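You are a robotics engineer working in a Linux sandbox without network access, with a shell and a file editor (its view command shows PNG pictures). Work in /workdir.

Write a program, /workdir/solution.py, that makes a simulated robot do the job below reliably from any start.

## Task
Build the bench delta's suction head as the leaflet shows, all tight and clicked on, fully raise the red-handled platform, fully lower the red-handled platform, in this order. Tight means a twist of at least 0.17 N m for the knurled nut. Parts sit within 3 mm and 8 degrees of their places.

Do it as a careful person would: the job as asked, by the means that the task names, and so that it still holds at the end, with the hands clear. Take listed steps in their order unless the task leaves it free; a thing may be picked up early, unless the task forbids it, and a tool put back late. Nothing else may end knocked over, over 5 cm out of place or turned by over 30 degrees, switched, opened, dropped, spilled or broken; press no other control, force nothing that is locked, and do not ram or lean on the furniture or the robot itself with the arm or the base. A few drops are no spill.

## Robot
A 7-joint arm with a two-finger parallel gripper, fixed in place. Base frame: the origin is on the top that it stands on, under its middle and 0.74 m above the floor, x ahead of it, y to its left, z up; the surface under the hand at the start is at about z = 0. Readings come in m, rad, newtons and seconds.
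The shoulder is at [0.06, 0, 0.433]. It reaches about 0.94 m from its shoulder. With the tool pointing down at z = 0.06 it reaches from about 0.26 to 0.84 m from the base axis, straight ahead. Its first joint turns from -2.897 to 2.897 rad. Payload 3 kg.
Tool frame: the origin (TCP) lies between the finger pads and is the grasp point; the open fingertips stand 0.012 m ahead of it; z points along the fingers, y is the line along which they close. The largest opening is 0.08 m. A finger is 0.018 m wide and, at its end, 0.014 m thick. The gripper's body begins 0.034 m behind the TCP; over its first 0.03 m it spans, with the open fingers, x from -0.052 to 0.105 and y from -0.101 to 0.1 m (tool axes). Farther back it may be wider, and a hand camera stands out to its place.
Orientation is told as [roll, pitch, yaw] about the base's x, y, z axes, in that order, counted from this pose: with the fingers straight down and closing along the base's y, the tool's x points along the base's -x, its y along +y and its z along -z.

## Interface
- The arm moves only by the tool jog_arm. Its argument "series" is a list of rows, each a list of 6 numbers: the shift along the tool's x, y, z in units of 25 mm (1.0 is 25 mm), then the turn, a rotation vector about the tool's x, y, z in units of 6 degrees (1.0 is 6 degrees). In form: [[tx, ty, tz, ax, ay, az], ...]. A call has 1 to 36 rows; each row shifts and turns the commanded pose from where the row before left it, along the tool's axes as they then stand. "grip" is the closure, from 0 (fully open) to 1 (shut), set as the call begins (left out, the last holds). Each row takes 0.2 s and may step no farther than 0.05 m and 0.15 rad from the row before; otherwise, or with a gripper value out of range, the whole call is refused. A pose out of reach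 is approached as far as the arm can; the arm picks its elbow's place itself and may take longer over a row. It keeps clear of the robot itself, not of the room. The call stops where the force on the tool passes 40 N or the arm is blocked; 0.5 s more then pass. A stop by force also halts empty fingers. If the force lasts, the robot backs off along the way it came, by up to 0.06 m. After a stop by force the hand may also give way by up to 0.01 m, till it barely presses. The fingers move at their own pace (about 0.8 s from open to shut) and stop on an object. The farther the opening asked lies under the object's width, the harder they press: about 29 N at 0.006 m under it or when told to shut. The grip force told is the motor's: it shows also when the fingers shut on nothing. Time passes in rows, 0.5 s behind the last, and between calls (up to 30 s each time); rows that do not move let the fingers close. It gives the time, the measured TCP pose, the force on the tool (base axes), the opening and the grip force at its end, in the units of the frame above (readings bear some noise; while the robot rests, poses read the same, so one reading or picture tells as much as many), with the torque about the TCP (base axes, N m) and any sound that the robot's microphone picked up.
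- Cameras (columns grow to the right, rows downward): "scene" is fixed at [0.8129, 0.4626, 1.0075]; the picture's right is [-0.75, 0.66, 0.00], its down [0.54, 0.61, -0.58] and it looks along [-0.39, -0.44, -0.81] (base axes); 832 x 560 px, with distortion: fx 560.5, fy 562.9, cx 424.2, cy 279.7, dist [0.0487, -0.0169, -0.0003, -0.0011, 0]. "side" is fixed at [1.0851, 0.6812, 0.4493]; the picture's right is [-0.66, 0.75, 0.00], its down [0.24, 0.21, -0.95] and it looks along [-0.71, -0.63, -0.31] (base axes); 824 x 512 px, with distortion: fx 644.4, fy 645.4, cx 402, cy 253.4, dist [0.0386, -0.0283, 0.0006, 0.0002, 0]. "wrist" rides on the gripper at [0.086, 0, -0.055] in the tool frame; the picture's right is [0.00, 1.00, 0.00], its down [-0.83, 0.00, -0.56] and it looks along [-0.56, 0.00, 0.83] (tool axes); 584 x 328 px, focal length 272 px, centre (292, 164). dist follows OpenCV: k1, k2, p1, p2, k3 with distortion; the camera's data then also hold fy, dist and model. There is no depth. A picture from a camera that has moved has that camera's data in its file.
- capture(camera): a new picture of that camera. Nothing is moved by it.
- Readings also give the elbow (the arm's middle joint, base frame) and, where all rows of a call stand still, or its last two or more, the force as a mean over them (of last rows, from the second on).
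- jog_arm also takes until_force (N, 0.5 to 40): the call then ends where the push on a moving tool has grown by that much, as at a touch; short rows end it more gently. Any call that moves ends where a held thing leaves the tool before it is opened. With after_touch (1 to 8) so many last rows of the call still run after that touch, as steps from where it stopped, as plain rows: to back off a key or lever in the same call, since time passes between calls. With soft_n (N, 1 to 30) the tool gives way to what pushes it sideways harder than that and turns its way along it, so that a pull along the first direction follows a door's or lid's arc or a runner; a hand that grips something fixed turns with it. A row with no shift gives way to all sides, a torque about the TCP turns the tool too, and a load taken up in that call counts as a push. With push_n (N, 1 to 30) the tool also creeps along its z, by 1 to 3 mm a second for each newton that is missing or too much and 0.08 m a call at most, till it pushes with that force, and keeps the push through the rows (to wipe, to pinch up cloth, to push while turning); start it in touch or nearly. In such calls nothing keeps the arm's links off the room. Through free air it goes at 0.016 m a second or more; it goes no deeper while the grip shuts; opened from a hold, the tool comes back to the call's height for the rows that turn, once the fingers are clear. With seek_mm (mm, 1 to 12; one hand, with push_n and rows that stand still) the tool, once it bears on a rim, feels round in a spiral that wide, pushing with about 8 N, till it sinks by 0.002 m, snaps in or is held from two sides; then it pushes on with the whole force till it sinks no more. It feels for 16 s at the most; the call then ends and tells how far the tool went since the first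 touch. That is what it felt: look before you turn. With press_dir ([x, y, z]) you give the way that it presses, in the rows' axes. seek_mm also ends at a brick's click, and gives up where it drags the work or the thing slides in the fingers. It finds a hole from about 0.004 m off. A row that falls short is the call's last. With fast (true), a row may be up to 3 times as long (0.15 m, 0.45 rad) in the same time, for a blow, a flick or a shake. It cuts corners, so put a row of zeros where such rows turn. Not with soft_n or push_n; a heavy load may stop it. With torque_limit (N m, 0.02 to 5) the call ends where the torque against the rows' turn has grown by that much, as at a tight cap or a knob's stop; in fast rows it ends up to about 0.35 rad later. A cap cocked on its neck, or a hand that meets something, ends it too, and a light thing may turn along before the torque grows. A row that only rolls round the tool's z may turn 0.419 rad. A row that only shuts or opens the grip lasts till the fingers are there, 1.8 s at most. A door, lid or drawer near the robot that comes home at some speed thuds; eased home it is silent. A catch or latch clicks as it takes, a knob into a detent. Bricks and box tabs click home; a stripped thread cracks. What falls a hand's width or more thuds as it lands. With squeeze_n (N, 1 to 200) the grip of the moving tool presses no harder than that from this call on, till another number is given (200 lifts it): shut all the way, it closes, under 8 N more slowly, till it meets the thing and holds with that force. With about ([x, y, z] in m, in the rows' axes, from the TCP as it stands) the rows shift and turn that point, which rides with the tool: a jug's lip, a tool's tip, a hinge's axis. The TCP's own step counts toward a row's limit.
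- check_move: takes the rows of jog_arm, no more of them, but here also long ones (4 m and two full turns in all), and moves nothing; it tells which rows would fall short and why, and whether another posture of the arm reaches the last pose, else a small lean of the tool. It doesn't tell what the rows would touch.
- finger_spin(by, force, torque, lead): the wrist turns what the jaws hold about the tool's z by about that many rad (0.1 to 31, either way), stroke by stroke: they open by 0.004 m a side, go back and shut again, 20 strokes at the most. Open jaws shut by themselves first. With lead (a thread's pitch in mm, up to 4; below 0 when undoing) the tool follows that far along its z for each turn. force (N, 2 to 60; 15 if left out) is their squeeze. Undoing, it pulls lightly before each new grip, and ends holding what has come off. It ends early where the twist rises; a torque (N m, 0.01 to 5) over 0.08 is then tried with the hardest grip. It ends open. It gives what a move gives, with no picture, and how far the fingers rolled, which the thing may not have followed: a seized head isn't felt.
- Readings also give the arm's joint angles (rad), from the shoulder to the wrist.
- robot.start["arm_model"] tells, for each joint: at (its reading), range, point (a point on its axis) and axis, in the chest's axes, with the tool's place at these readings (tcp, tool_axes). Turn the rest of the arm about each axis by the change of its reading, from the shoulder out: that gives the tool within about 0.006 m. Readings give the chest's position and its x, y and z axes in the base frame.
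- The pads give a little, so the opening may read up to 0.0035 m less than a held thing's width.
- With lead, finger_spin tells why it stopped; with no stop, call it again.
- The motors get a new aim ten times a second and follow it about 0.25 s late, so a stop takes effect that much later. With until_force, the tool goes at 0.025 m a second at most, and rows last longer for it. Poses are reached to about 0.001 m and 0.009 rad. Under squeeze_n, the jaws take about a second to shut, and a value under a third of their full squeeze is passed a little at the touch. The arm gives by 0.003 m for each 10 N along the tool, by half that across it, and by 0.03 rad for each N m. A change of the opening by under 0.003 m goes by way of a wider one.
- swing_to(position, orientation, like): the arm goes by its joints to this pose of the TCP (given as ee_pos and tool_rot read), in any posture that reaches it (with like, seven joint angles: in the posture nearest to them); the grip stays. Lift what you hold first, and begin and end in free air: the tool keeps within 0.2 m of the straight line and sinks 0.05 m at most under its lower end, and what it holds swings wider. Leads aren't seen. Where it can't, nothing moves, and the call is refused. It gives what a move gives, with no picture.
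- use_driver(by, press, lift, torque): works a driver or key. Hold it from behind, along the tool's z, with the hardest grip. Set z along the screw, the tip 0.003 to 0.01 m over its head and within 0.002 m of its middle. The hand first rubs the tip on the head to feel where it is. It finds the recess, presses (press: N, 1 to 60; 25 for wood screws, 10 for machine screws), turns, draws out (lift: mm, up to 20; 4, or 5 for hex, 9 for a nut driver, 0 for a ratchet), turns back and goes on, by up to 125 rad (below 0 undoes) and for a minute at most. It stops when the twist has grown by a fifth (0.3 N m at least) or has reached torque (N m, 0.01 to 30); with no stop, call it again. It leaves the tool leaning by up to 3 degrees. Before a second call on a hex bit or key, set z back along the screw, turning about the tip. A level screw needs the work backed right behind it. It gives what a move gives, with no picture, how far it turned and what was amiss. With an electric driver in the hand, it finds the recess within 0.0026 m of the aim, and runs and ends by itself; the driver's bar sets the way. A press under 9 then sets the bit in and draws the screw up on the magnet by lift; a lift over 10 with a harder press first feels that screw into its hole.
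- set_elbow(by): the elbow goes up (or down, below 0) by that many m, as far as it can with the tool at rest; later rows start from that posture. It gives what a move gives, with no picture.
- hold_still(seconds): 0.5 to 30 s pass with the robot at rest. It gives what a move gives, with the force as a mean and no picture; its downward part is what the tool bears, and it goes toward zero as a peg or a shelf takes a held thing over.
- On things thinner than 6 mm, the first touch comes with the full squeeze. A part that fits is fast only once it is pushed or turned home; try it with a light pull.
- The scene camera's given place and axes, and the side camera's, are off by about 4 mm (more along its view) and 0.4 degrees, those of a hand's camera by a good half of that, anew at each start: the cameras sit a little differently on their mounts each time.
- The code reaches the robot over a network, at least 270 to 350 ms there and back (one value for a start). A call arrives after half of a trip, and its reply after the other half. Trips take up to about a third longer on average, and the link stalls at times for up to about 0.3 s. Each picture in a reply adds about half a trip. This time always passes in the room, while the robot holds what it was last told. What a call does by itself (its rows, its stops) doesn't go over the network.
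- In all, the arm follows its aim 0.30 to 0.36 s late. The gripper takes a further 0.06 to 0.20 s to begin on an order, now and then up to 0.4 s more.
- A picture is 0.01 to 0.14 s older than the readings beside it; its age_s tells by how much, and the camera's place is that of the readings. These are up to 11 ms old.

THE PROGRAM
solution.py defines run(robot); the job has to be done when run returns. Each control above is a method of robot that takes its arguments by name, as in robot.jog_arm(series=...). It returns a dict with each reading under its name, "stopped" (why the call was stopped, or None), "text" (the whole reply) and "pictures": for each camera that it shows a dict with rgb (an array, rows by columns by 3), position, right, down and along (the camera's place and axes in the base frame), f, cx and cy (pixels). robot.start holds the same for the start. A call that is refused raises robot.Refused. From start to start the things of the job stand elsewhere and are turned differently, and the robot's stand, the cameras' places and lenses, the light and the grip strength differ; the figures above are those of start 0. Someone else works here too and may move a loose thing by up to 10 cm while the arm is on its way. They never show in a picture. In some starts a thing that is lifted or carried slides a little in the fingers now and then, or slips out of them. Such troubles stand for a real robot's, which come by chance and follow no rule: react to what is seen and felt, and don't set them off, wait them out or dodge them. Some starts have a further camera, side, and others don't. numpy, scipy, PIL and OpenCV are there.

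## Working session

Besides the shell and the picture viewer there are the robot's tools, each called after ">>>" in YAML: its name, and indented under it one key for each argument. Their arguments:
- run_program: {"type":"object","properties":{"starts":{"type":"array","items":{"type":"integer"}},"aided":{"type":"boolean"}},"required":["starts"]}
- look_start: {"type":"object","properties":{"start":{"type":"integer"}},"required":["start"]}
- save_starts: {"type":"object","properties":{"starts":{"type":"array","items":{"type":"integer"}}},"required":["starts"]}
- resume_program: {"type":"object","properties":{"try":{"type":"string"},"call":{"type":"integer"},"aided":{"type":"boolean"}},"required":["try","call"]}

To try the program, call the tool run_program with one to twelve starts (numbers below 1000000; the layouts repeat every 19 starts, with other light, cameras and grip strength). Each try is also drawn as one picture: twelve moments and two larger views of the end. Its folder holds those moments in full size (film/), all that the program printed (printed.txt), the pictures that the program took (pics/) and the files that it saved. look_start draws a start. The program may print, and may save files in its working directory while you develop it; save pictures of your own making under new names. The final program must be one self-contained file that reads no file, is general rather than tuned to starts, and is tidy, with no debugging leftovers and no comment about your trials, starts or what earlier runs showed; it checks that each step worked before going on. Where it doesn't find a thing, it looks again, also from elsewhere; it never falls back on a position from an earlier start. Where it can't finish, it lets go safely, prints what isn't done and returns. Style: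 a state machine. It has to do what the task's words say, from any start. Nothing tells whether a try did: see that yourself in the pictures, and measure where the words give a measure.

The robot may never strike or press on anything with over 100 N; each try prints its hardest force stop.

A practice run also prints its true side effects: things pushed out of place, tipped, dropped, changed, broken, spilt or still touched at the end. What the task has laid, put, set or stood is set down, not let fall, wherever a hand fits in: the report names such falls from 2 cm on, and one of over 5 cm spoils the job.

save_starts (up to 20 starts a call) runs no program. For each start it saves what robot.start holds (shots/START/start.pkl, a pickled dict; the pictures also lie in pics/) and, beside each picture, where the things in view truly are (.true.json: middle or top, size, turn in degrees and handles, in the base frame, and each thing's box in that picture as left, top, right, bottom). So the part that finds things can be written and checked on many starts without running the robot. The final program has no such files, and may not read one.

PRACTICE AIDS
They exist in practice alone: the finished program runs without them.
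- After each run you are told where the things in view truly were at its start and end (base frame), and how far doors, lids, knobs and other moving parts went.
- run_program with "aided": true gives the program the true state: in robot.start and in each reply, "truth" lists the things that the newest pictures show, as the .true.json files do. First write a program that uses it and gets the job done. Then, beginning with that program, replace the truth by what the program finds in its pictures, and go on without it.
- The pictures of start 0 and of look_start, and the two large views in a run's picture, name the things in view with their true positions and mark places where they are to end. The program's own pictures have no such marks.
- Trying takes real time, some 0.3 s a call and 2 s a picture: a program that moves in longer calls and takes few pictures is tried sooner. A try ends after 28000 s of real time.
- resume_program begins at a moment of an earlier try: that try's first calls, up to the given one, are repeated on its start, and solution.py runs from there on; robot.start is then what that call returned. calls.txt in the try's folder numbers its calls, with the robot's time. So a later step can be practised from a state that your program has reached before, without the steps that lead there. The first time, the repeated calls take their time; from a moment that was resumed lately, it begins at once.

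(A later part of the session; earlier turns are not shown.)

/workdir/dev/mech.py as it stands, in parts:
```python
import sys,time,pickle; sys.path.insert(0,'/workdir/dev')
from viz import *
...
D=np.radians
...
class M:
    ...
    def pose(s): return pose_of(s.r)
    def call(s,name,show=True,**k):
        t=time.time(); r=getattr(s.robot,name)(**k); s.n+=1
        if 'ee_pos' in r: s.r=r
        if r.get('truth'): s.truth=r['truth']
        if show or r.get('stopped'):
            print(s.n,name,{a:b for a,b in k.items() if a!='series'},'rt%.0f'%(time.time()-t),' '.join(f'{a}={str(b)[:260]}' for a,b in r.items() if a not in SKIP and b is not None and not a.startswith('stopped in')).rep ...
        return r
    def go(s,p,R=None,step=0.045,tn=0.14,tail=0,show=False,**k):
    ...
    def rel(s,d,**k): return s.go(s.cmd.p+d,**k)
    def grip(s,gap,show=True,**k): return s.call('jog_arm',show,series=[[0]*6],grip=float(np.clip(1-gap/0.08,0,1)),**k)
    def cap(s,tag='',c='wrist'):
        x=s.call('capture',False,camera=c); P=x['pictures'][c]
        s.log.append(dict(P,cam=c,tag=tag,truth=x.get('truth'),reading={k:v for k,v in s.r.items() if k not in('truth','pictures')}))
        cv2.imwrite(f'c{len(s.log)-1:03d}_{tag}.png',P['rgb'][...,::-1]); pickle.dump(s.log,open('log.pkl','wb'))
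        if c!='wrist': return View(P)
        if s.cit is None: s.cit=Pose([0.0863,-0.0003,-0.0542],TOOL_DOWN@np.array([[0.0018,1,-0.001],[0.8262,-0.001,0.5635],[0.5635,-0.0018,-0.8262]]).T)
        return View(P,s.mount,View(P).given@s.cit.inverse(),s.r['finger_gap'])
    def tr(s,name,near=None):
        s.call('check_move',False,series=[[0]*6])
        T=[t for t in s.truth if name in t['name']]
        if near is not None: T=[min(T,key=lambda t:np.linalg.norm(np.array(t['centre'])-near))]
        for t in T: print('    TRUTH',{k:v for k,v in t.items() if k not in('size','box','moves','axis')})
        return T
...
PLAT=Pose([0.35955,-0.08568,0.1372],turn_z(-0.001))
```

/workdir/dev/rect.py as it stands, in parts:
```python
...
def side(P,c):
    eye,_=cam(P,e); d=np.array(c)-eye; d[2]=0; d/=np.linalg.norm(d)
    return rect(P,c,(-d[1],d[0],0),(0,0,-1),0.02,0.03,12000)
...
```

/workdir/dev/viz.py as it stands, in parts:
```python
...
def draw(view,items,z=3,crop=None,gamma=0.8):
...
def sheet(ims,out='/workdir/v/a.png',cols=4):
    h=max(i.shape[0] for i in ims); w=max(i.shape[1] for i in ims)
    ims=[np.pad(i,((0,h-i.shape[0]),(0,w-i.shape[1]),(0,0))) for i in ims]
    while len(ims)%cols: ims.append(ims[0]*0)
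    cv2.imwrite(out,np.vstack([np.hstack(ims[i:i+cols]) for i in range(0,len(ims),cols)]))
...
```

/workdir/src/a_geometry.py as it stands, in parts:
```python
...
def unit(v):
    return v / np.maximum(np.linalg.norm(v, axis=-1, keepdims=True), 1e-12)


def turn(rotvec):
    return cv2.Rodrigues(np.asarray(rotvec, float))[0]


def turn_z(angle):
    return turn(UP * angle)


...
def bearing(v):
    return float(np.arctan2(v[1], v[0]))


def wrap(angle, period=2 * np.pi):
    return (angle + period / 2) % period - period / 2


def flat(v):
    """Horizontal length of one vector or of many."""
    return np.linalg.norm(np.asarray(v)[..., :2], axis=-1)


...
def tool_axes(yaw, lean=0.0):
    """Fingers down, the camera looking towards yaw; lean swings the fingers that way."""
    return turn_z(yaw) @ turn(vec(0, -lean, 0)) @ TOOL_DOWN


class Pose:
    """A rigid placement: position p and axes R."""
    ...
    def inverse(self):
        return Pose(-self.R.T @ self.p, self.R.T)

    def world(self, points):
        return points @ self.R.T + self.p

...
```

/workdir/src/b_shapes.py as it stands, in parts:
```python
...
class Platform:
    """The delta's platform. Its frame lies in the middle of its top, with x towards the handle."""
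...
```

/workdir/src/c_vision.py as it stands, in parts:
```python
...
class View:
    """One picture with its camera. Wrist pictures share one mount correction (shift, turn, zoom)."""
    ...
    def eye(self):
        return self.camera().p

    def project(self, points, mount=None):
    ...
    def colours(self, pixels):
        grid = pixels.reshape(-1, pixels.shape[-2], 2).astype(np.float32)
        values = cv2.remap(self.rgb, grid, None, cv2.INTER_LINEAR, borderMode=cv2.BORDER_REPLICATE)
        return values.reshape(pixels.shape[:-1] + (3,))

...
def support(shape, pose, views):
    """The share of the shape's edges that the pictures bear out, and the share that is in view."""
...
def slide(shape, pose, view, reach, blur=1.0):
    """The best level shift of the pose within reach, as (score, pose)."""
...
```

View /workdir/v/a.png

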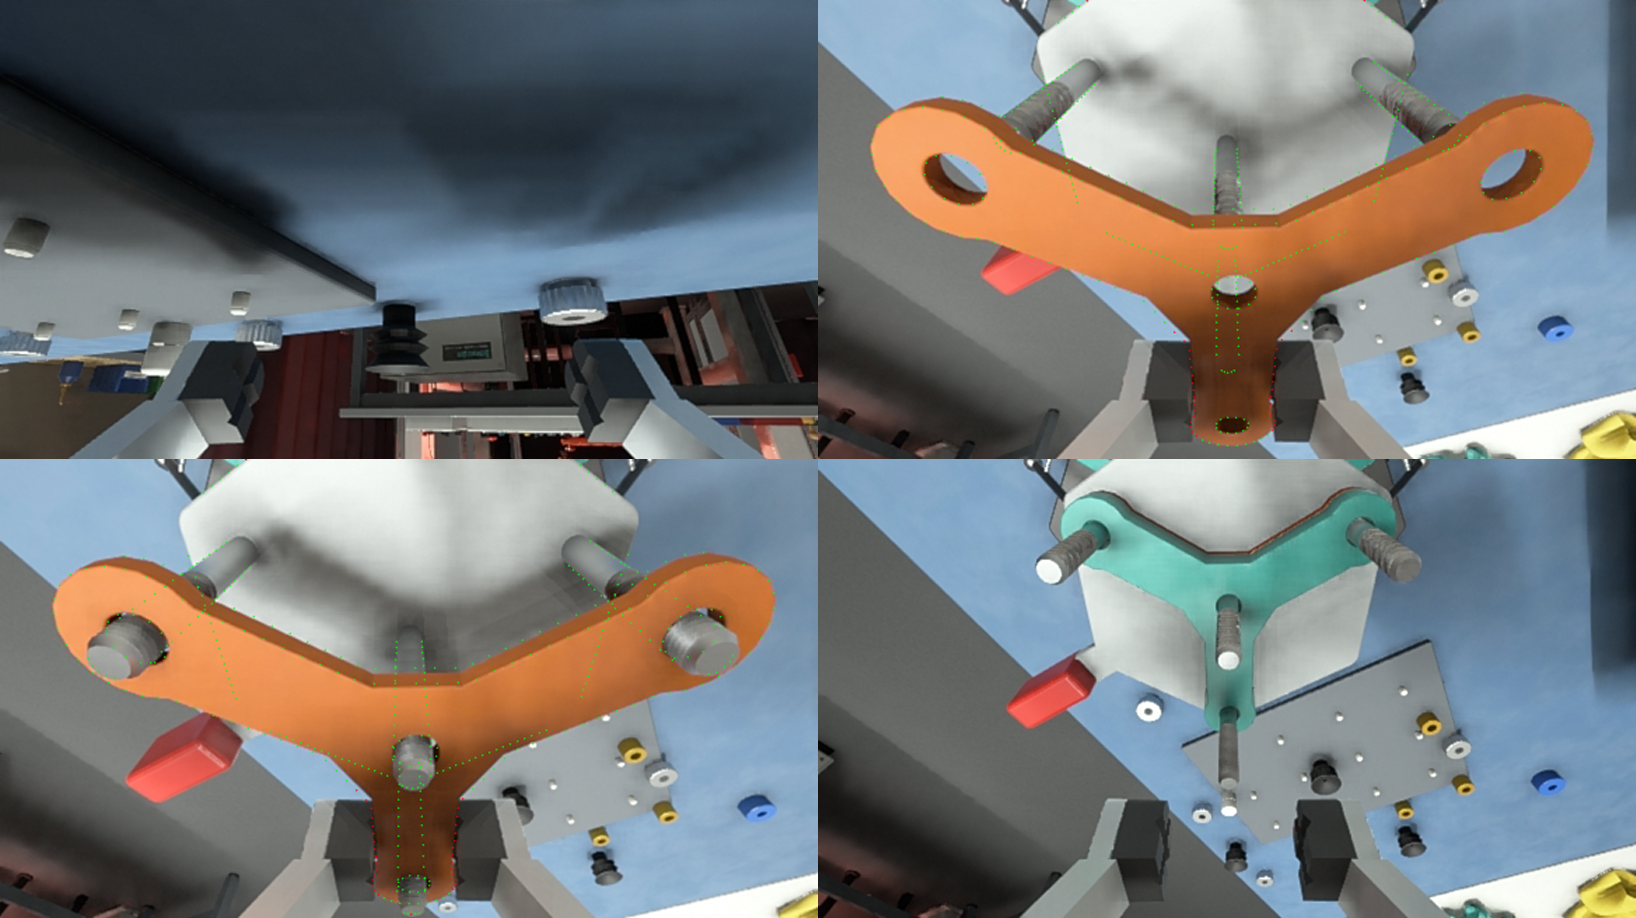

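```bash
cd /workdir; cat >> dev/mech.py <<'E'
def pick(b,kind,name,near,yaw=0,dx=0,low=0.0015,gap=0.045):
    sh=SHAPES[kind]; t=b.tr(name,np.array(near))[0]; S=Pose(t['centre']); R=tool_axes(yaw)
    b.go(vec(*b.cmd.p[:2],max(b.cmd.p[2],0.25)))
    b.go(vec(*S.p[:2],0.24),R,grip=1-gap/0.08); b.go(S.p+UP*0.07,R)
    t=b.tr(name,np.array(near))[0]
    if flat(S.p-t['centre'])>0.003: S=Pose(t['centre']); b.go(S.p+UP*0.07,R)
    S.p[2]=t['foot_top_z'][0]+sh.height/2-0.0008
    v=b.cap(kind); _,S=slide(sh,S,v,0.006); S=fit(sh,S,[v],[0.003,0.003,0,0,0,0],(3,2,1.5))
    b.go(S.p+UP*(0.012+low-sh.height/2)-R[:,0]*dx,R,step=0.015); print('pre',(b.pose.inverse()@S).p*1000); b.grip(0,False); print('gap',b.r['finger_gap'],b.r['grip_force'],b.r['wrist_force'])
    H=b.pose.inverse()@S; H.p[:2]=0; H.R=TOOL_DOWN.T
    b.rel(UP*0.03,step=0.01); b.go(vec(*b.cmd.p[:2],0.24))
    return H
def inhand(b,kind,H):
    sh=SHAPES[kind]; v=b.cap('held_'+kind); Q=fit(sh,v.tool@H,[v],[0.002,0.001,0.001,0.0,0.03,0],(5,4,3,2,1.5),axes=v.tool.R); H=v.tool.inverse()@Q
    print('in hand',H.p*1000,'axis',H.axis,np.round(support(sh,Q,[v]),2)); cv2.imwrite(f'o{len(b.log):03d}.png',draw(v,[(sh,Q)],3,(400,360))); return H
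def put(b,kind,H,i,yaw,seat,release=True):
    sh=SHAPES[kind]; top=PLAT.world(Platform.studs[i])+UP*STUD_LENGTH; R=tool_axes(yaw)
    at=lambda z: top+UP*(z+sh.height/2)-R@H.p
    b.go(at(0.02),R); H=inhand(b,kind,H); b.go(at(0.004),R,step=0.005); print('err',(b.pose.p-at(0.004))*1000)
    r=b.go(at(seat-STUD_LENGTH-0.002),R,step=0.002,until_force=5); print('bottom rel top',(b.pose.p-at(0))*1000)
    if release: b.grip(2*sh.radius+0.012,False); b.go(at(0.03),R,step=0.02); b.tr(kind,top)
    return at
E
cat > solution.py <<'E'
import sys; sys.path.insert(0,'/workdir/dev')
from mech import *
def run(robot):
    b=M(robot)
    H=pick(b,'ejector','ejector',(0.19,0.319,0),D(90),0.002); put(b,'ejector',H,3,D(0),0.017)
    for i,(p,dx) in enumerate([((0.284,0.16,0),0.0015),((0.338,0.284,0),-0.0015),((0.273,0.264,0),0)]):
        H=pick(b,'filter','filter',p,D([90,90,60][i]),dx,gap=0.035); put(b,'filter',H,i,D([60,0,-60][i]),0.017)
    H=pick(b,'nut','nut',(0.544,0.333,0),0,0.0015); at=put(b,'nut',H,3,0,0.05,False)
    b.cap('nut_on'); b.tr('nut',PLAT.p)
    b.call('hold_still',seconds=0.5)
E
```

```text
(no output)
```

>>> resume_program:
  try: "008_start0"
  call: 45
  aided: true

```text
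start 0: the program ran to its end; ended at 229 s after 85 calls; force stops 0; side effects: none; picture: runs/009_start0/film.png
truly, at the start (base frame, m): bench delta middle [0.36, -0.085, 0.035], turned 90.0 degrees; star gasket middle [0.449, -0.375, 0.023], turned 89.0 degrees; star manifold middle [0.314, -0.412, 0.014], turned 68.0 degrees; brass filter middle [0.284, 0.16, 0.015], turned 33.0 degrees; brass filter middle [0.338, 0.284, 0.007], turned -101.0 degrees; brass filter middle [0.273, 0.264, 0.015], turned -37.0 degrees; blue ejector middle [0.19, 0.319, 0.007], turned -118.0 degrees; knurled nut middle [0.504, 0.017, 0.007], turned -147.0 degrees; knurled nut middle [0.544, 0.333, 0.007], turned -57.0 degrees; knurled nut middle [0.267, 0.203, 0.015], turned 126.0 degrees; knurled nut middle [0.543, 0.172, 0.007], turned -101.0 degrees; small suction cup middle [0.546, 0.257, 0.014], turned 3.0 degrees; small suction cup middle [0.394, 0.167, 0.022], turned 32.0 degrees; small suction cup middle [0.349, 0.334, 0.014], turned -5.0 degrees; white muffler middle [0.501, 0.161, 0.019], turned 149.0 degrees; red-handled platform middle [0.373, -0.085, 0.137], slid to 0.0001 (shut 0.0, open 0.06)
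truly, at the end (base frame, m): bench delta middle [0.36, -0.085, 0.035], turned 90.0 degrees; star gasket middle [0.366, -0.096, 0.141], turned -150.0 degrees; star manifold middle [0.367, -0.097, 0.149], turned -150.0 degrees; brass filter middle [0.284, 0.16, 0.015], turned 33.0 degrees; brass filter middle [0.338, 0.284, 0.007], turned -101.0 degrees; brass filter middle [0.273, 0.264, 0.015], turned -37.0 degrees; blue ejector middle [0.19, 0.319, 0.007], turned -118.0 degrees; knurled nut middle [0.504, 0.017, 0.007], turned -147.0 degrees; knurled nut middle [0.544, 0.333, 0.007], turned -57.0 degrees; knurled nut middle [0.267, 0.203, 0.015], turned 126.0 degrees; knurled nut middle [0.543, 0.172, 0.007], turned -101.0 degrees; small suction cup middle [0.546, 0.257, 0.014], turned 3.0 degrees; small suction cup middle [0.394, 0.167, 0.022], turned 32.0 degrees; small suction cup middle [0.349, 0.334, 0.014], turned -5.0 degrees; white muffler middle [0.501, 0.161, 0.019], turned 149.0 degrees; red-handled platform middle [0.373, -0.085, 0.137], slid to -0.0 (shut 0.0, open 0.06)
truly, parts that move: red-handled platform slides from 0 (shut) to 60 (open) mm: 0.1 at the start, -0 to 0.1 on the way, -0 at the end
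ntre': [0.338, 0.284, 0.007], 'yaw': -101.0, 'tilt': 0, 'foot_top_z': [0.0, 0.014]}
    TRUTH {'name': 'brass filter', 'centre': [0.338, 0.284, 0.007], 'yaw': -101.0, 'tilt': 0, 'foot_top_z': [0.0, 0.014]}
pre [-43.674   29.2527  44.0127]
gap 0.0 22.9 [0.7, 0.6, -0.4]
in hand [ 0.4365  2.1307 44.3266] axis [-0.0019 -0.0001 -1.0001] [0.26 1.  ]
err [  7.5135 -33.4413  31.9734]
48 jog_arm {'until_force': 5} rt5 time_s=164.4 ee_pos=[0.315, -0.1214, 0.2361] tool_rot=[-0.004, -0.002, -0.051] F=[-0.4, -0.1, 0.6] torque=[-0.04, 0.0, -0.02] gap=0.0 grip_force=22.8
bottom rel top [  7.0135 -33.6413 -10.4266]
    TRUTH {'name': 'brass filter', 'centre': [0.284, 0.16, 0.015], 'yaw': 33.0, 'tilt': 0, 'foot_top_z': [0.008, 0.022]}
    TRUTH {'name': 'brass filter', 'centre': [0.273, 0.264, 0.015], 'yaw': -37.0, 'tilt': 0, 'foot_top_z': [0.008, 0.022]}
    TRUTH {'name': 'brass filter', 'centre': [0.273, 0.264, 0.015], 'yaw': -37.0, 'tilt': 0, 'foot_top_z': [0.008, 0.022]}
pre [-68.909  178.2988 173.4634]
gap 0.0 22.8 [-0.2, 0.4, -0.5]
in hand [ -0.8808  -0.0683 173.406 ] axis [-0.0014 -0.0001 -1.0001] [0.02 1.  ]
err [-144.7237 -177.3577  150.994 ]
65 jog_arm {'until_force': 5} rt5 time_s=194.5 ee_pos=[0.2452, -0.3042, 0.4785] tool_rot=[-0.007, -0.003, -1.497] F=[-0.4, 0.6, -0.3] torque=[0.01, 0.0, 0.04] gap=0.0 grip_force=22.7
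bottom rel top [-139.9237 -174.2577  102.894 ]
    TRUTH {'name': 'brass filter', 'centre': [0.284, 0.16, 0.015], 'yaw': 33.0, 'tilt': 0, 'foot_top_z': [0.008, 0.022]}
    TRUTH {'name': 'knurled nut', 'centre': [0.544, 0.333, 0.007], 'yaw': -57.0, 'tilt': 0, 'foot_top_z': [0.0, 0.013]}
    TRUTH {'name': 'knurled nut', 'centre': [0.544, 0.333, 0.007], 'yaw': -57.0, 'tilt': 0, 'foot_top_z': [0.0, 0.013]}
pre [139.419  219.2538 132.6873]
gap 0.0004 22.7 [-0.2, 0.1, 0.6]
in hand [  0.8795   0.8002 132.8179] axis [ 0.0014 -0.0001 -1.0001] [0.05 1.  ]
err [ -82.8295 -144.0198  118.9821]
82 jog_arm {'until_force': 5} rt2 time_s=226.0 ee_pos=[0.2788, -0.2292, 0.4411] tool_rot=[-0.005, 0.002, -0.355] F=[-0.3, -0.5, -0.7] torque=[-0.04, 0.03, 0.03] gap=0.0004 grip_force=22.5
bottom rel top [ -81.6295 -142.7198  106.5821]
    TRUTH {'name': 'knurled nut', 'centre': [0.504, 0.017, 0.007], 'yaw': -147.0, 'tilt': 0, 'foot_top_z': [0.0, 0.013]}
85 hold_still {'seconds': 0.5} rt1 time_s=228.4 ee_pos=[0.2788, -0.2293, 0.4413] tool_rot=[-0.007, 0.002, -0.354] F=[0.0, 0.5, -0.2] mean force=[0.16, 0.21, 0.02] torque=[-0.02, -0.02, 0.0] gap=0.0004 grip_force=23.0
```

```bash
cd /workdir; d=runs/009_start0; head -12 $d/printed.txt | cut -c1-450; python3 -c "
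import pickle
for L in pickle.load(open('$d/log.pkl','rb'))[:4]: print(L['tag'],L['reading']['text'].replace('\n',' | '))"
```

```text
    TRUTH {'name': 'blue ejector', 'centre': [0.19, 0.319, 0.007], 'yaw': -118.0, 'tilt': 0, 'foot_top_z': [0.0, 0.014]}
    TRUTH {'name': 'blue ejector', 'centre': [0.19, 0.319, 0.007], 'yaw': -118.0, 'tilt': 0, 'foot_top_z': [0.0, 0.014]}
pre [-189.6255  185.0581  228.8557]
gap 0.0002 15.5 [-0.2, 0.3, -0.9]
in hand [  0.2201  -2.4016 228.7921] axis [ 0.0001 -0.0001 -1.0001] [0.08 1.  ]
err [  13.3299 -132.8216  111.7079]
14 jog_arm {'until_force': 5} rt6 time_s=103.8 ee_pos=[0.372, -0.2015, 0.4862] tool_rot=[-0.001, 0.003, -0.145] F=[-0.9, -0.2, -0.3] torque=[0.0, 0.03, -0.01] gap=0.0002 grip_force=15.4
bottom rel top [  12.2299 -118.2216   55.2079]
    TRUTH {'name': 'blue ejector', 'centre': [0.19, 0.319, 0.007], 'yaw': -118.0, 'tilt': 0, 'foot_top_z': [0.0, 0.014]}
    TRUTH {'name': 'brass filter', 'centre': [0.284, 0.16, 0.015], 'yaw': 33.0, 'tilt': 0, 'foot_top_z': [0.008, 0.022]}
    TRUTH {'name': 'brass filter', 'centre': [0.284, 0.16, 0.015], 'yaw': 33.0, 'tilt': 0, 'foot_top_z': [0.008, 0.022]}
pre [-63.118   40.0345  67.9716]
ejector time_s: 82.8 | ee_pos: [0.3053, 0.0787, 0.2357] | tool_rot: [0.007, 0.007, 1.243] | wrist_force: [0.2, -0.9, 0.1] | torque: [0.01, 0.01, 0.02] | finger_gap: 0.0454 | grip_force: 0.1 | joint angles: [-0.675, -1.712, 1.56, 3.032, 1.567, 1.717, -1.806] | elbow: [-0.1323, 0.2579, 0.3869] | out of reach, approached as far as the arm can: row 1 (row 1: the arm would meet the robot's body; short by 0.023 m and 0.017 rad) | joints allow a turn about the tool's z of: [3.84, -1.745] | chest position: [0.0, 0.0001, 0.4329] | chest axes: [[1.0, 0.0, 0.0], [0.0, 1.0, 0.0], [0.0, 0.0, 1.0]]
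held_ejector time_s: 93.2 | ee_pos: [0.3695, -0.2384, 0.5788] | tool_rot: [-0.002, 0.005, -0.19] | wrist_force: [1.9, -0.2, -0.3] | torque: [0.0, -0.03, -0.03] | finger_gap: 0.0002 | grip_force: 15.7 | joint angles: [-1.881, -0.908, 0.787, 2.164, 0.592, 1.688, -1.059] | elbow: [0.1824, 0.1841, 0.6769] | joints allow a turn about the tool's z of: [3.665, -2.967] | chest position: [0.0, 0.0001, 0.4329] | chest axes: [[1.0, -0.0001, 0.0], [0.0001, 1.0, 0.0], [0.0, 0.0, 1.0]]
filter time_s: 114.5 | ee_pos: [0.3201, 0.0852, 0.1492] | tool_rot: [0.0, 0.002, 1.47] | wrist_force: [-0.3, 0.3, -0.4] | torque: [-0.02, -0.02, -0.03] | finger_gap: 0.0352 | grip_force: 0.0 | joint angles: [-0.834, -1.326, 1.857, 2.936, 1.799, 1.274, -2.096] | elbow: [-0.091, 0.2824, 0.486] | joints allow a turn about the tool's z of: [4.189, -1.571] | chest position: [0.0, 0.0001, 0.4329] | chest axes: [[1.0, 0.0, 0.0], [0.0, 1.0, 0.0], [0.0, 0.0, 1.0]]
held_filter time_s: 125.4 | ee_pos: [0.3992, -0.1053, 0.3404] | tool_rot: [-0.001, 0.003, 0.97] | wrist_force: [0.3, 0.1, 0.8] | torque: [-0.02, -0.02, -0.02] | finger_gap: 0.0 | grip_force: 22.3 | joint angles: [-1.534, -1.22, 1.19, 2.695, 1.08, 1.408, -2.087] | elbow: [0.1255, 0.2879, 0.5688] | joints allow a turn about the tool's z of: [4.189, -3.142] | chest position: [0.0001, 0.0001, 0.4329] | chest axes: [[1.0, -0.0002, 0.0], [0.0002, 1.0, 0.0], [0.0, 0.0, 1.0]]
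```

```bash
cd /workdir/src; cat > d_kinematics.py <<'E'
from c_vision import *  #dev

# ---------------------------------------------------------------- kinematics


class Kinematics:
    """The arm's joints as robot.start describes them."""

    MARGIN = vec(0.15, 0.15, 0.15, 0.05, 0.15, 0.12, 0.1)

    def __init__(self, start):
        model = start["arm_model"]
        chest = Pose(start["chest position"], np.array(start["chest axes"]).T)
        self.at = np.array(model["at"])
        self.low, self.high = np.array(model["range"]).T
        self.points = chest.world(np.array(model["point"]))
        self.axes = unit(np.array(model["axis"]) @ chest.R.T)
        self.tool = chest @ Pose(model["tcp"], np.array(model["tool_axes"]).T)
        self.shoulder = self.points[0]

    def chain(self, q):
        """The tool's pose, and a point and the axis of every joint."""
        R, p = np.eye(3), np.zeros(3)
        points, axes = np.empty((7, 3)), np.empty((7, 3))
        for i in range(7):
            points[i], axes[i] = R @ self.points[i] + p, R @ self.axes[i]
            R = R @ turn(self.axes[i] * (q[i] - self.at[i]))
            p = points[i] - R @ self.points[i]
        return Pose(p, R) @ self.tool, points, axes

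    def solve(self, goal, seed, rest=None, spin_room=0.0):
        """Joint angles for a pose, as near to rest (default: the seed) as the limits allow, or None."""
        rest = seed if rest is None else rest
        room = self.MARGIN + spin_room * (np.arange(7) == 6)
        low, high = self.low + room, self.high - room
        q = np.clip(seed, low, high)
        for round_ in range(40):
            pose, points, axes = self.chain(q)
            miss = np.concatenate([goal.p - pose.p, 0.25 * cv2.Rodrigues(goal.R @ pose.R.T)[0].ravel()])
            slopes = np.vstack([np.cross(axes, pose.p - points).T, 0.25 * axes.T])
            pull = (rest - q) * vec(0, 0, 1, 0, 1, 0, 0) * (0.4 if round_ < 12 else 0.0)
            if np.linalg.norm(miss) < 2e-4 and (round_ >= 12 or np.abs(pull).max() < 0.01):
                return q
            free = np.ones(7, bool)
            for _ in range(3):
                J = slopes * free
                step = pull * free + J.T @ np.linalg.solve(J @ J.T + 1e-4 * np.eye(6), miss - J @ pull)
                stuck = free & (((q <= low) & (step < 0)) | ((q >= high) & (step > 0)))
                if not stuck.any():
                    break
                free &= ~stuck
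            q = np.clip(q + step / max(1.0, np.abs(step).max() / 0.4), low, high)
        return None

    def postures(self, goal, spin_room=0.0):
        """Ways to reach a pose with the elbow up: upright first, then swung to either side."""
        azimuth = bearing(goal.p - self.shoulder)
        roll = wrap(azimuth - bearing(-goal.R[:, 0] + 0.5 * goal.R[:, 2]) + 0.785) - 0.785
        for swing in (0.0, -0.8, 0.8):
            rest = vec(azimuth - swing, -0.6 * abs(swing) + 0.1, swing, 2.3, swing, 0.7, roll)
            q = self.solve(goal, rest, spin_room=spin_room)
            if q is not None:
                yield q
E
cd ../dev; cat > t2.py <<'E'
import sys,json,pickle,time; sys.path.insert(0,'/workdir/src')
from d_kinematics import *
np.set_printoptions(precision=2,suppress=True,linewidth=160)
K=Kinematics(pickle.load(open('/workdir/shots/0/start.pkl','rb')))
for L in pickle.load(open('/workdir/runs/009_start0/log.pkl','rb'))[:3]+pickle.load(open('/workdir/runs/006_start0/log.pkl','rb'))[:3]:
    r=L['reading']; p,pts,_=K.chain(np.array(r['joint angles'])); print((p.p-r['ee_pos'])*1000,pts[3],r['elbow'])
for s in range(19):
    t=json.load(open(f'/workdir/shots/{s}/pics/000_scene.true.json'))['things']
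    d=[x for x in t if x['name']=='bench delta'][0]; c=np.array(d['centre']); P=Pose([c[0],c[1],0.2],turn_z(np.radians(d['yaw']-90)))
    st=min(P.world(Platform.studs),key=lambda p:flat(p-K.shoulder)); t0=time.time()
    if flat(st-K.shoulder)<0.32:
      print(s,'r_s %.3f'%flat(st-K.shoulder))
      for q in K.postures(Pose(st,tool_axes(bearing(st-K.shoulder)+0.6))): print('     ',q,K.chain(q)[1][3],round(time.time()-t0,3))
    for x in t:
        r=flat(np.array(x['centre'])-K.shoulder)
        if r<0.2 or r>0.74: print(s,x['name'],x['centre'],round(r,3),[q for q in K.postures(Pose(np.array(x['centre'])+UP*0.007,tool_axes(bearing(np.array(x['centre'])-K.shoulder))))][:1])
E
python3 t2.py
```

```text
[-0.15 -0.37  0.06] [-0.13  0.26  0.39] [-0.1323, 0.2579, 0.3869]
[0.46 0.51 0.45] [0.18 0.19 0.67] [0.1824, 0.1841, 0.6769]
[-0.56  0.03  0.07] [-0.09  0.28  0.49] [-0.091, 0.2824, 0.486]
[-0.67  0.13 -0.36] [-0.06 -0.09  0.72] [-0.0594, -0.0853, 0.7245]
[-0.16  0.01 -0.07] [ 0.12 -0.03  0.75] [0.1197, -0.0312, 0.7548]
[-0.16 -0.23 -0.11] [-0.06 -0.13  0.71] [-0.0569, -0.1333, 0.7074]
0 r_s 0.262
1 r_s 0.240
2 r_s 0.271
2 knurled nut [0.212, 0.0, 0.015] 0.152 [array([ 1.45, -1.07, -2.57,  2.91, -2.48,  0.88,  1.29])]
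4 r_s 0.262
6 star gasket [0.692, 0.396, 0.023] 0.746 [array([ 0.56,  1.27, -0.  ,  1.08, -0.  ,  0.79,  0.  ])]
6 star manifold [0.763, 0.246, 0.014] 0.745 [array([ 0.34,  1.29, -0.  ,  1.06, -0.  ,  0.79,  0.  ])]
7 r_s 0.270
9 r_s 0.237
12 blue ejector [0.638, -0.488, 0.015] 0.757 [array([-0.7 ,  1.35, -0.  ,  0.95, -0.  ,  0.85,  0.  ])]
12 knurled nut [0.748, -0.413, 0.007] 0.802 []
12 knurled nut [0.695, -0.537, 0.007] 0.832 []
12 small suction cup [0.581, -0.646, 0.014] 0.83 []
12 small suction cup [0.596, -0.541, 0.022] 0.762 [array([-0.79,  1.36, -0.  ,  0.91, -0.  ,  0.87,  0.  ])]
12 white muffler [0.504, -0.634, 0.011] 0.774 [array([-0.96,  1.52, -0.  ,  0.64, -0.  ,  0.99,  0.  ])]
14 star gasket [0.702, 0.411, 0.023] 0.762 [array([ 0.57,  1.36, -0.  ,  0.91, -0.  ,  0.88,  0.  ])]
15 r_s 0.271
15 brass filter [0.172, 0.142, 0.007] 0.181 [array([ 2.38, -1.13, -2.51,  2.85, -2.4 ,  0.9 ,  1.26])]
18 r_s 0.309
      [ 0.19 -0.19 -0.99  2.98 -0.55  0.31 -0.23] [ 0.06 -0.07  0.75] 0.045
      [-1.47 -0.19  0.99  2.98  0.55  0.31 -0.97] [0.13 0.02 0.75] 0.057
```

```bash
cd /workdir/dev; cat > t3.py <<'E'
from viz import *; import pickle
def ortho(v,z,x0,x1,y0,y1,s):
    xs=np.arange(x1,x0,-1/s); ys=np.arange(y1,y0,-1/s)
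    X=np.dstack([*np.meshgrid(xs,ys,indexing='ij'),np.full((len(xs),len(ys)),z)])
    im=v.colours(v.project(X))[...,::-1]; im=(255*(im/255)**0.6).astype(np.uint8).copy()
    for x in np.arange(-1,1,0.05):
        for y in np.arange(-1,1,0.05): cv2.circle(im,(int((y1-y)*s),int((x1-x)*s)),2 if abs(x)+abs(y)<1e-6 else 1,(0,255,0) if abs(x*y)<1e-9 else (255,255,255),-1)
    return im
if __name__=='__main__':
  sheet([ortho(View(pickle.load(open(f'/workdir/shots/{s}/start.pkl','rb'))['pictures']['scene']),0.1,-0.3,0.3,-0.3,0.3,700) for s in (0,7,8,17)])
E
python3 t3.py
```

```text
(no output)
```

View /workdir/v/a.png

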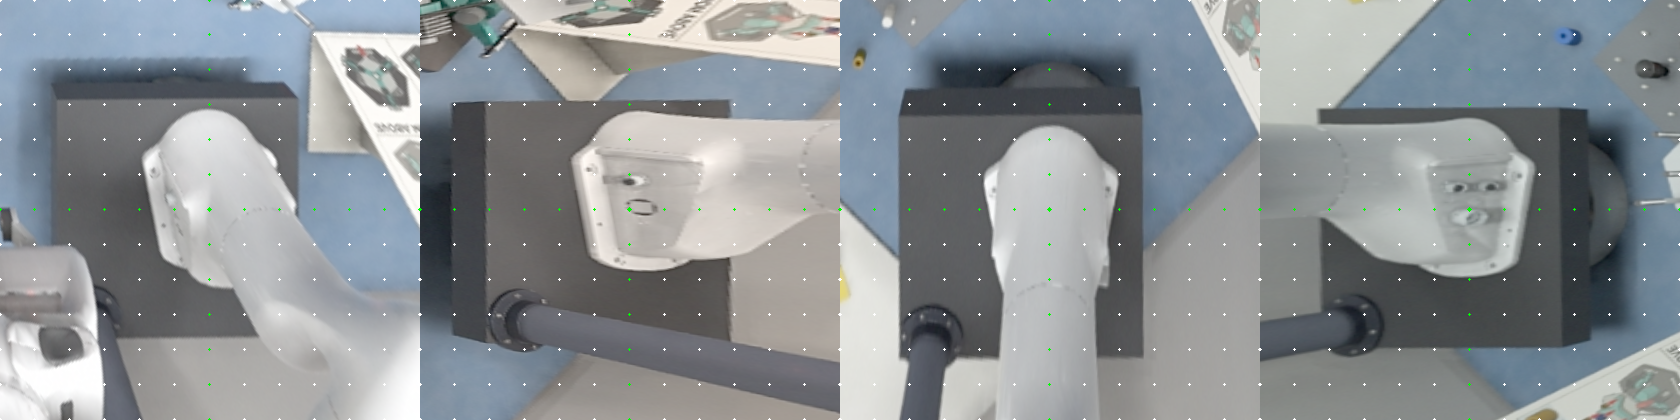

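```bash
cd /workdir/src; cat > d_kinematics.py <<'E'
from c_vision import *  #dev

# ---------------------------------------------------------------- kinematics


class Kinematics:
    """The arm's joints as robot.start describes them. All methods work on many postures at once."""

    MARGIN = vec(0.15, 0.12, 0.15, 0.06, 0.15, 0.12, 0.12)

    def __init__(self, start):
        model = start["arm_model"]
        chest = Pose(start["chest position"], np.array(start["chest axes"]).T)
        self.at = np.array(model["at"])
        self.low, self.high = np.array(model["range"]).T
        self.points = chest.world(np.array(model["point"]))
        self.axes = unit(np.array(model["axis"]) @ chest.R.T)
        self.skews = np.cross(np.eye(3), self.axes[:, None])
        self.tool = chest @ Pose(model["tcp"], np.array(model["tool_axes"]).T)
        self.shoulder = self.points[0]

    def chain(self, q):
        """Tool positions, tool axes, and a point and the axis of every joint."""
        n = len(q)
        R, p = np.tile(np.eye(3), (n, 1, 1)), np.zeros((n, 3))
        points, axes = np.empty((n, 7, 3)), np.empty((n, 7, 3))
        for i, K in enumerate(self.skews):
            a = (q[:, i] - self.at[i])[:, None, None]
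            points[:, i], axes[:, i] = R @ self.points[i] + p, R @ self.axes[i]
            R = R @ (np.eye(3) + np.sin(a) * K + (1 - np.cos(a)) * (K @ K))
            p = points[:, i] - R @ self.points[i]
        return R @ self.tool.p + p, R @ self.tool.R, points, axes

    def pose(self, q):
        p, R, _, _ = self.chain(np.array([q]))
        return Pose(p[0], R[0])

    def solve(self, goals, seeds, upright=True, slack=1.0, spin_room=0.0):
        """Joint angles for the goals, and which of them were reached.

        With upright the elbow is drawn towards the plane over the hand; without, the arm
        moves as little as it can, as it does when jogged.
        """
        goal_p, goal_R = np.array([g.p for g in goals]), np.array([g.R for g in goals])
        room = self.MARGIN * slack + spin_room * (np.arange(7) == 6)
        low, high = self.low + room, self.high - room
        q = np.array(seeds, float)
        rounds = 36 if upright else 10
        for round_ in range(rounds + 1):
            p, R, points, axes = self.chain(q)
            twist = Rotation.from_matrix(goal_R @ R.transpose(0, 2, 1)).as_rotvec()
            miss = np.hstack([goal_p - p, 0.25 * twist])
            over = np.clip(q, low, high) - q
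            if round_ == rounds:
                break
            J = np.concatenate([np.cross(axes, p[:, None] - points), 0.25 * axes], axis=2)
            pull = vec(0, 0, 1, 0, 1, 0, 0) * 2e-5 * (upright and round_ < rounds - 6)
            wall = 0.3 * (over != 0)
            damping = 1e-4 + 0.02 * np.linalg.norm(miss, axis=1, keepdims=True)
            H = J @ J.transpose(0, 2, 1) + (pull + wall + damping)[:, :, None] * np.eye(7)
            step = np.linalg.solve(H, J @ miss[..., None] + (wall * over - pull * q)[..., None])[..., 0]
            q += step / np.maximum(1.0, np.abs(step).max(axis=1, keepdims=True) / 0.35)
        return q, (np.linalg.norm(miss, axis=1) < 5e-4) & (np.abs(over).max(axis=1) < 0.02)

    def postures(self, goals, spin_room=0.0):
        """Ways to reach the goals with the elbow up: the goal's index and the joint angles of each."""
        index, seeds = [], []
        for i, goal in enumerate(goals):
            offset = goal.p - 0.2 * goal.axis - self.shoulder
            azimuth, reach = bearing(offset), flat(offset)
            roll = wrap(azimuth - bearing(np.cross(goal.R[:, 1], UP)) + 0.785) - 0.785
            seeds.append([azimuth, 2.2 * reach - 0.7, 0, 3.6 - 2.8 * reach, 0, 0.6, roll])
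            index.append(i)
            if reach < 0.42:
                for side in (-1, 1):
                    seeds.append([azimuth - 1.1 * side, -0.7, 1.3 * side, 2.85, 1.1 * side, 0.8, roll - 0.7 * side])
                    index.append(i)
        q, reached = self.solve([goals[i] for i in index], seeds, spin_room=spin_room)
        return np.array(index)[reached], q[reached]
E
cd ../dev; cat > t2.py <<'E'
import sys,json,pickle,time; sys.path.insert(0,'/workdir/src')
from d_kinematics import *
np.set_printoptions(precision=2,suppress=True,linewidth=160)
K=Kinematics(pickle.load(open('/workdir/shots/0/start.pkl','rb')))
for r in(0.2,0.22,0.24,0.26,0.28,0.3,0.35,0.6):
  for z in(0.02,0.19,0.26):
    t0=time.time(); i,Q=K.postures([Pose([0.06+r,0,z],tool_axes(0.6))])
    print(r,z,round(time.time()-t0,3),*[f'{q} e{K.chain(q[None])[2][0,3]}' for q in Q[-2:]])
t0=time.time(); i,Q=K.postures([Pose([0.3,0,0.2],tool_axes(a)) for a in np.linspace(-3.14,3.14,100)]); print(len(set(i)),time.time()-t0)
t0=time.time(); i,Q=K.postures([Pose([0.6,0,0.2],tool_axes(a)) for a in np.linspace(-3.14,3.14,100)]); print(len(set(i)),time.time()-t0)
E
python3 t2.py
```

```text
0.2 0.02 0.041 [ 1.46 -1.16 -2.45  2.83 -2.32  0.93  0.62] e[ 0.08 -0.32  0.5 ] [-1.46 -1.16  2.45  2.83  2.32  0.93 -1.82] e[0.08 0.32 0.5 ]
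0.2 0.19 0.036
0.2 0.26 0.037
0.22 0.02 0.033 [ 1.49 -1.18 -2.41  2.8  -2.27  0.94  0.6 ] e[ 0.09 -0.32  0.5 ] [-1.49 -1.18  2.41  2.8   2.27  0.94 -1.8 ] e[0.09 0.32 0.5 ]
0.22 0.19 0.045
0.22 0.26 0.042
0.24 0.02 0.046 [ 1.51 -1.21 -2.37  2.76 -2.21  0.95  0.58] e[ 0.1  -0.32  0.49] [-1.51 -1.21  2.37  2.76  2.21  0.95 -1.78] e[0.1  0.32 0.49]
0.24 0.19 0.048
0.24 0.26 0.05
0.26 0.02 0.049 [ 1.54 -1.23 -2.34  2.72 -2.16  0.96  0.57] e[ 0.11 -0.32  0.49] [-1.54 -1.23  2.34  2.72  2.16  0.96 -1.77] e[0.11 0.32 0.49]
0.26 0.19 0.045
0.26 0.26 0.054
0.28 0.02 0.045 [ 1.57 -1.25 -2.3   2.67 -2.11  0.97  0.55] e[ 0.12 -0.32  0.48] [-1.57 -1.25  2.3   2.67  2.11  0.97 -1.75] e[0.12 0.32 0.48]
0.28 0.19 0.046 [ 1.13 -0.54 -1.52  2.98 -1.26  0.57  0.22] e[ 0.07 -0.18  0.71] [-1.13 -0.54  1.52  2.98  1.26  0.57 -1.42] e[0.07 0.18 0.71]
0.28 0.26 0.046 [ 0.99 -1.2  -1.32  2.98 -1.27  1.25  0.23] e[-0.03 -0.28  0.57] [-0.99 -1.2   1.32  2.98  1.27  1.25 -1.43] e[-0.03  0.28  0.57]
0.3 0.02 0.046 [ 1.6  -1.27 -2.28  2.63 -2.07  0.97  0.53] e[ 0.13 -0.32  0.48] [-1.6  -1.27  2.28  2.63  2.07  0.97 -1.73] e[0.13 0.32 0.48]
0.3 0.19 0.047 [ 1.09 -0.23 -1.34  2.98 -0.81  0.31 -0.05] e[ 0.11 -0.08  0.75] [-1.09 -0.23  1.34  2.98  0.81  0.31 -1.15] e[0.11 0.08 0.74]
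0.3 0.26 0.046 [ 0.76 -0.62 -0.98  2.98 -0.81  0.73 -0.05] e[ 0.   -0.15  0.72] [-0.76 -0.62  0.98  2.98  0.81  0.73 -1.15] e[0.   0.15 0.72]
0.35 0.02 0.046 [ 1.68 -1.31 -2.22  2.51 -1.97  0.99  0.48] e[ 0.16 -0.31  0.47] [-1.68 -1.31  2.22  2.51  1.97  0.99 -1.68] e[0.16 0.31 0.47]
0.35 0.19 0.051 [ 0.87  0.02 -0.86  2.88  0.05  0.25 -0.63] e[0.15 0.01 0.75] [-0.88  0.02  0.86  2.88 -0.05  0.25 -0.57] e[ 0.15 -0.01  0.75]
0.35 0.26 0.045 [ 0.07 -0.26 -0.08  2.88 -0.04  0.52 -0.57] e[ 0.06 -0.01  0.76] [-0.07 -0.26  0.08  2.88  0.04  0.52 -0.63] e[0.06 0.01 0.76]
0.6 0.02 0.035 [ 0.    0.92 -0.    1.87 -0.    0.35 -0.6 ] e[0.36 0.   0.56]
0.6 0.19 0.024 [ 0.    0.51 -0.    2.03 -0.    0.6  -0.6 ] e[0.29 0.   0.67]
0.6 0.26 0.022 [ 0.    0.38 -0.    2.03 -0.    0.74 -0.6 ] e[0.25 0.   0.7 ]
0 0.24288296699523926
100 0.12916851043701172
```

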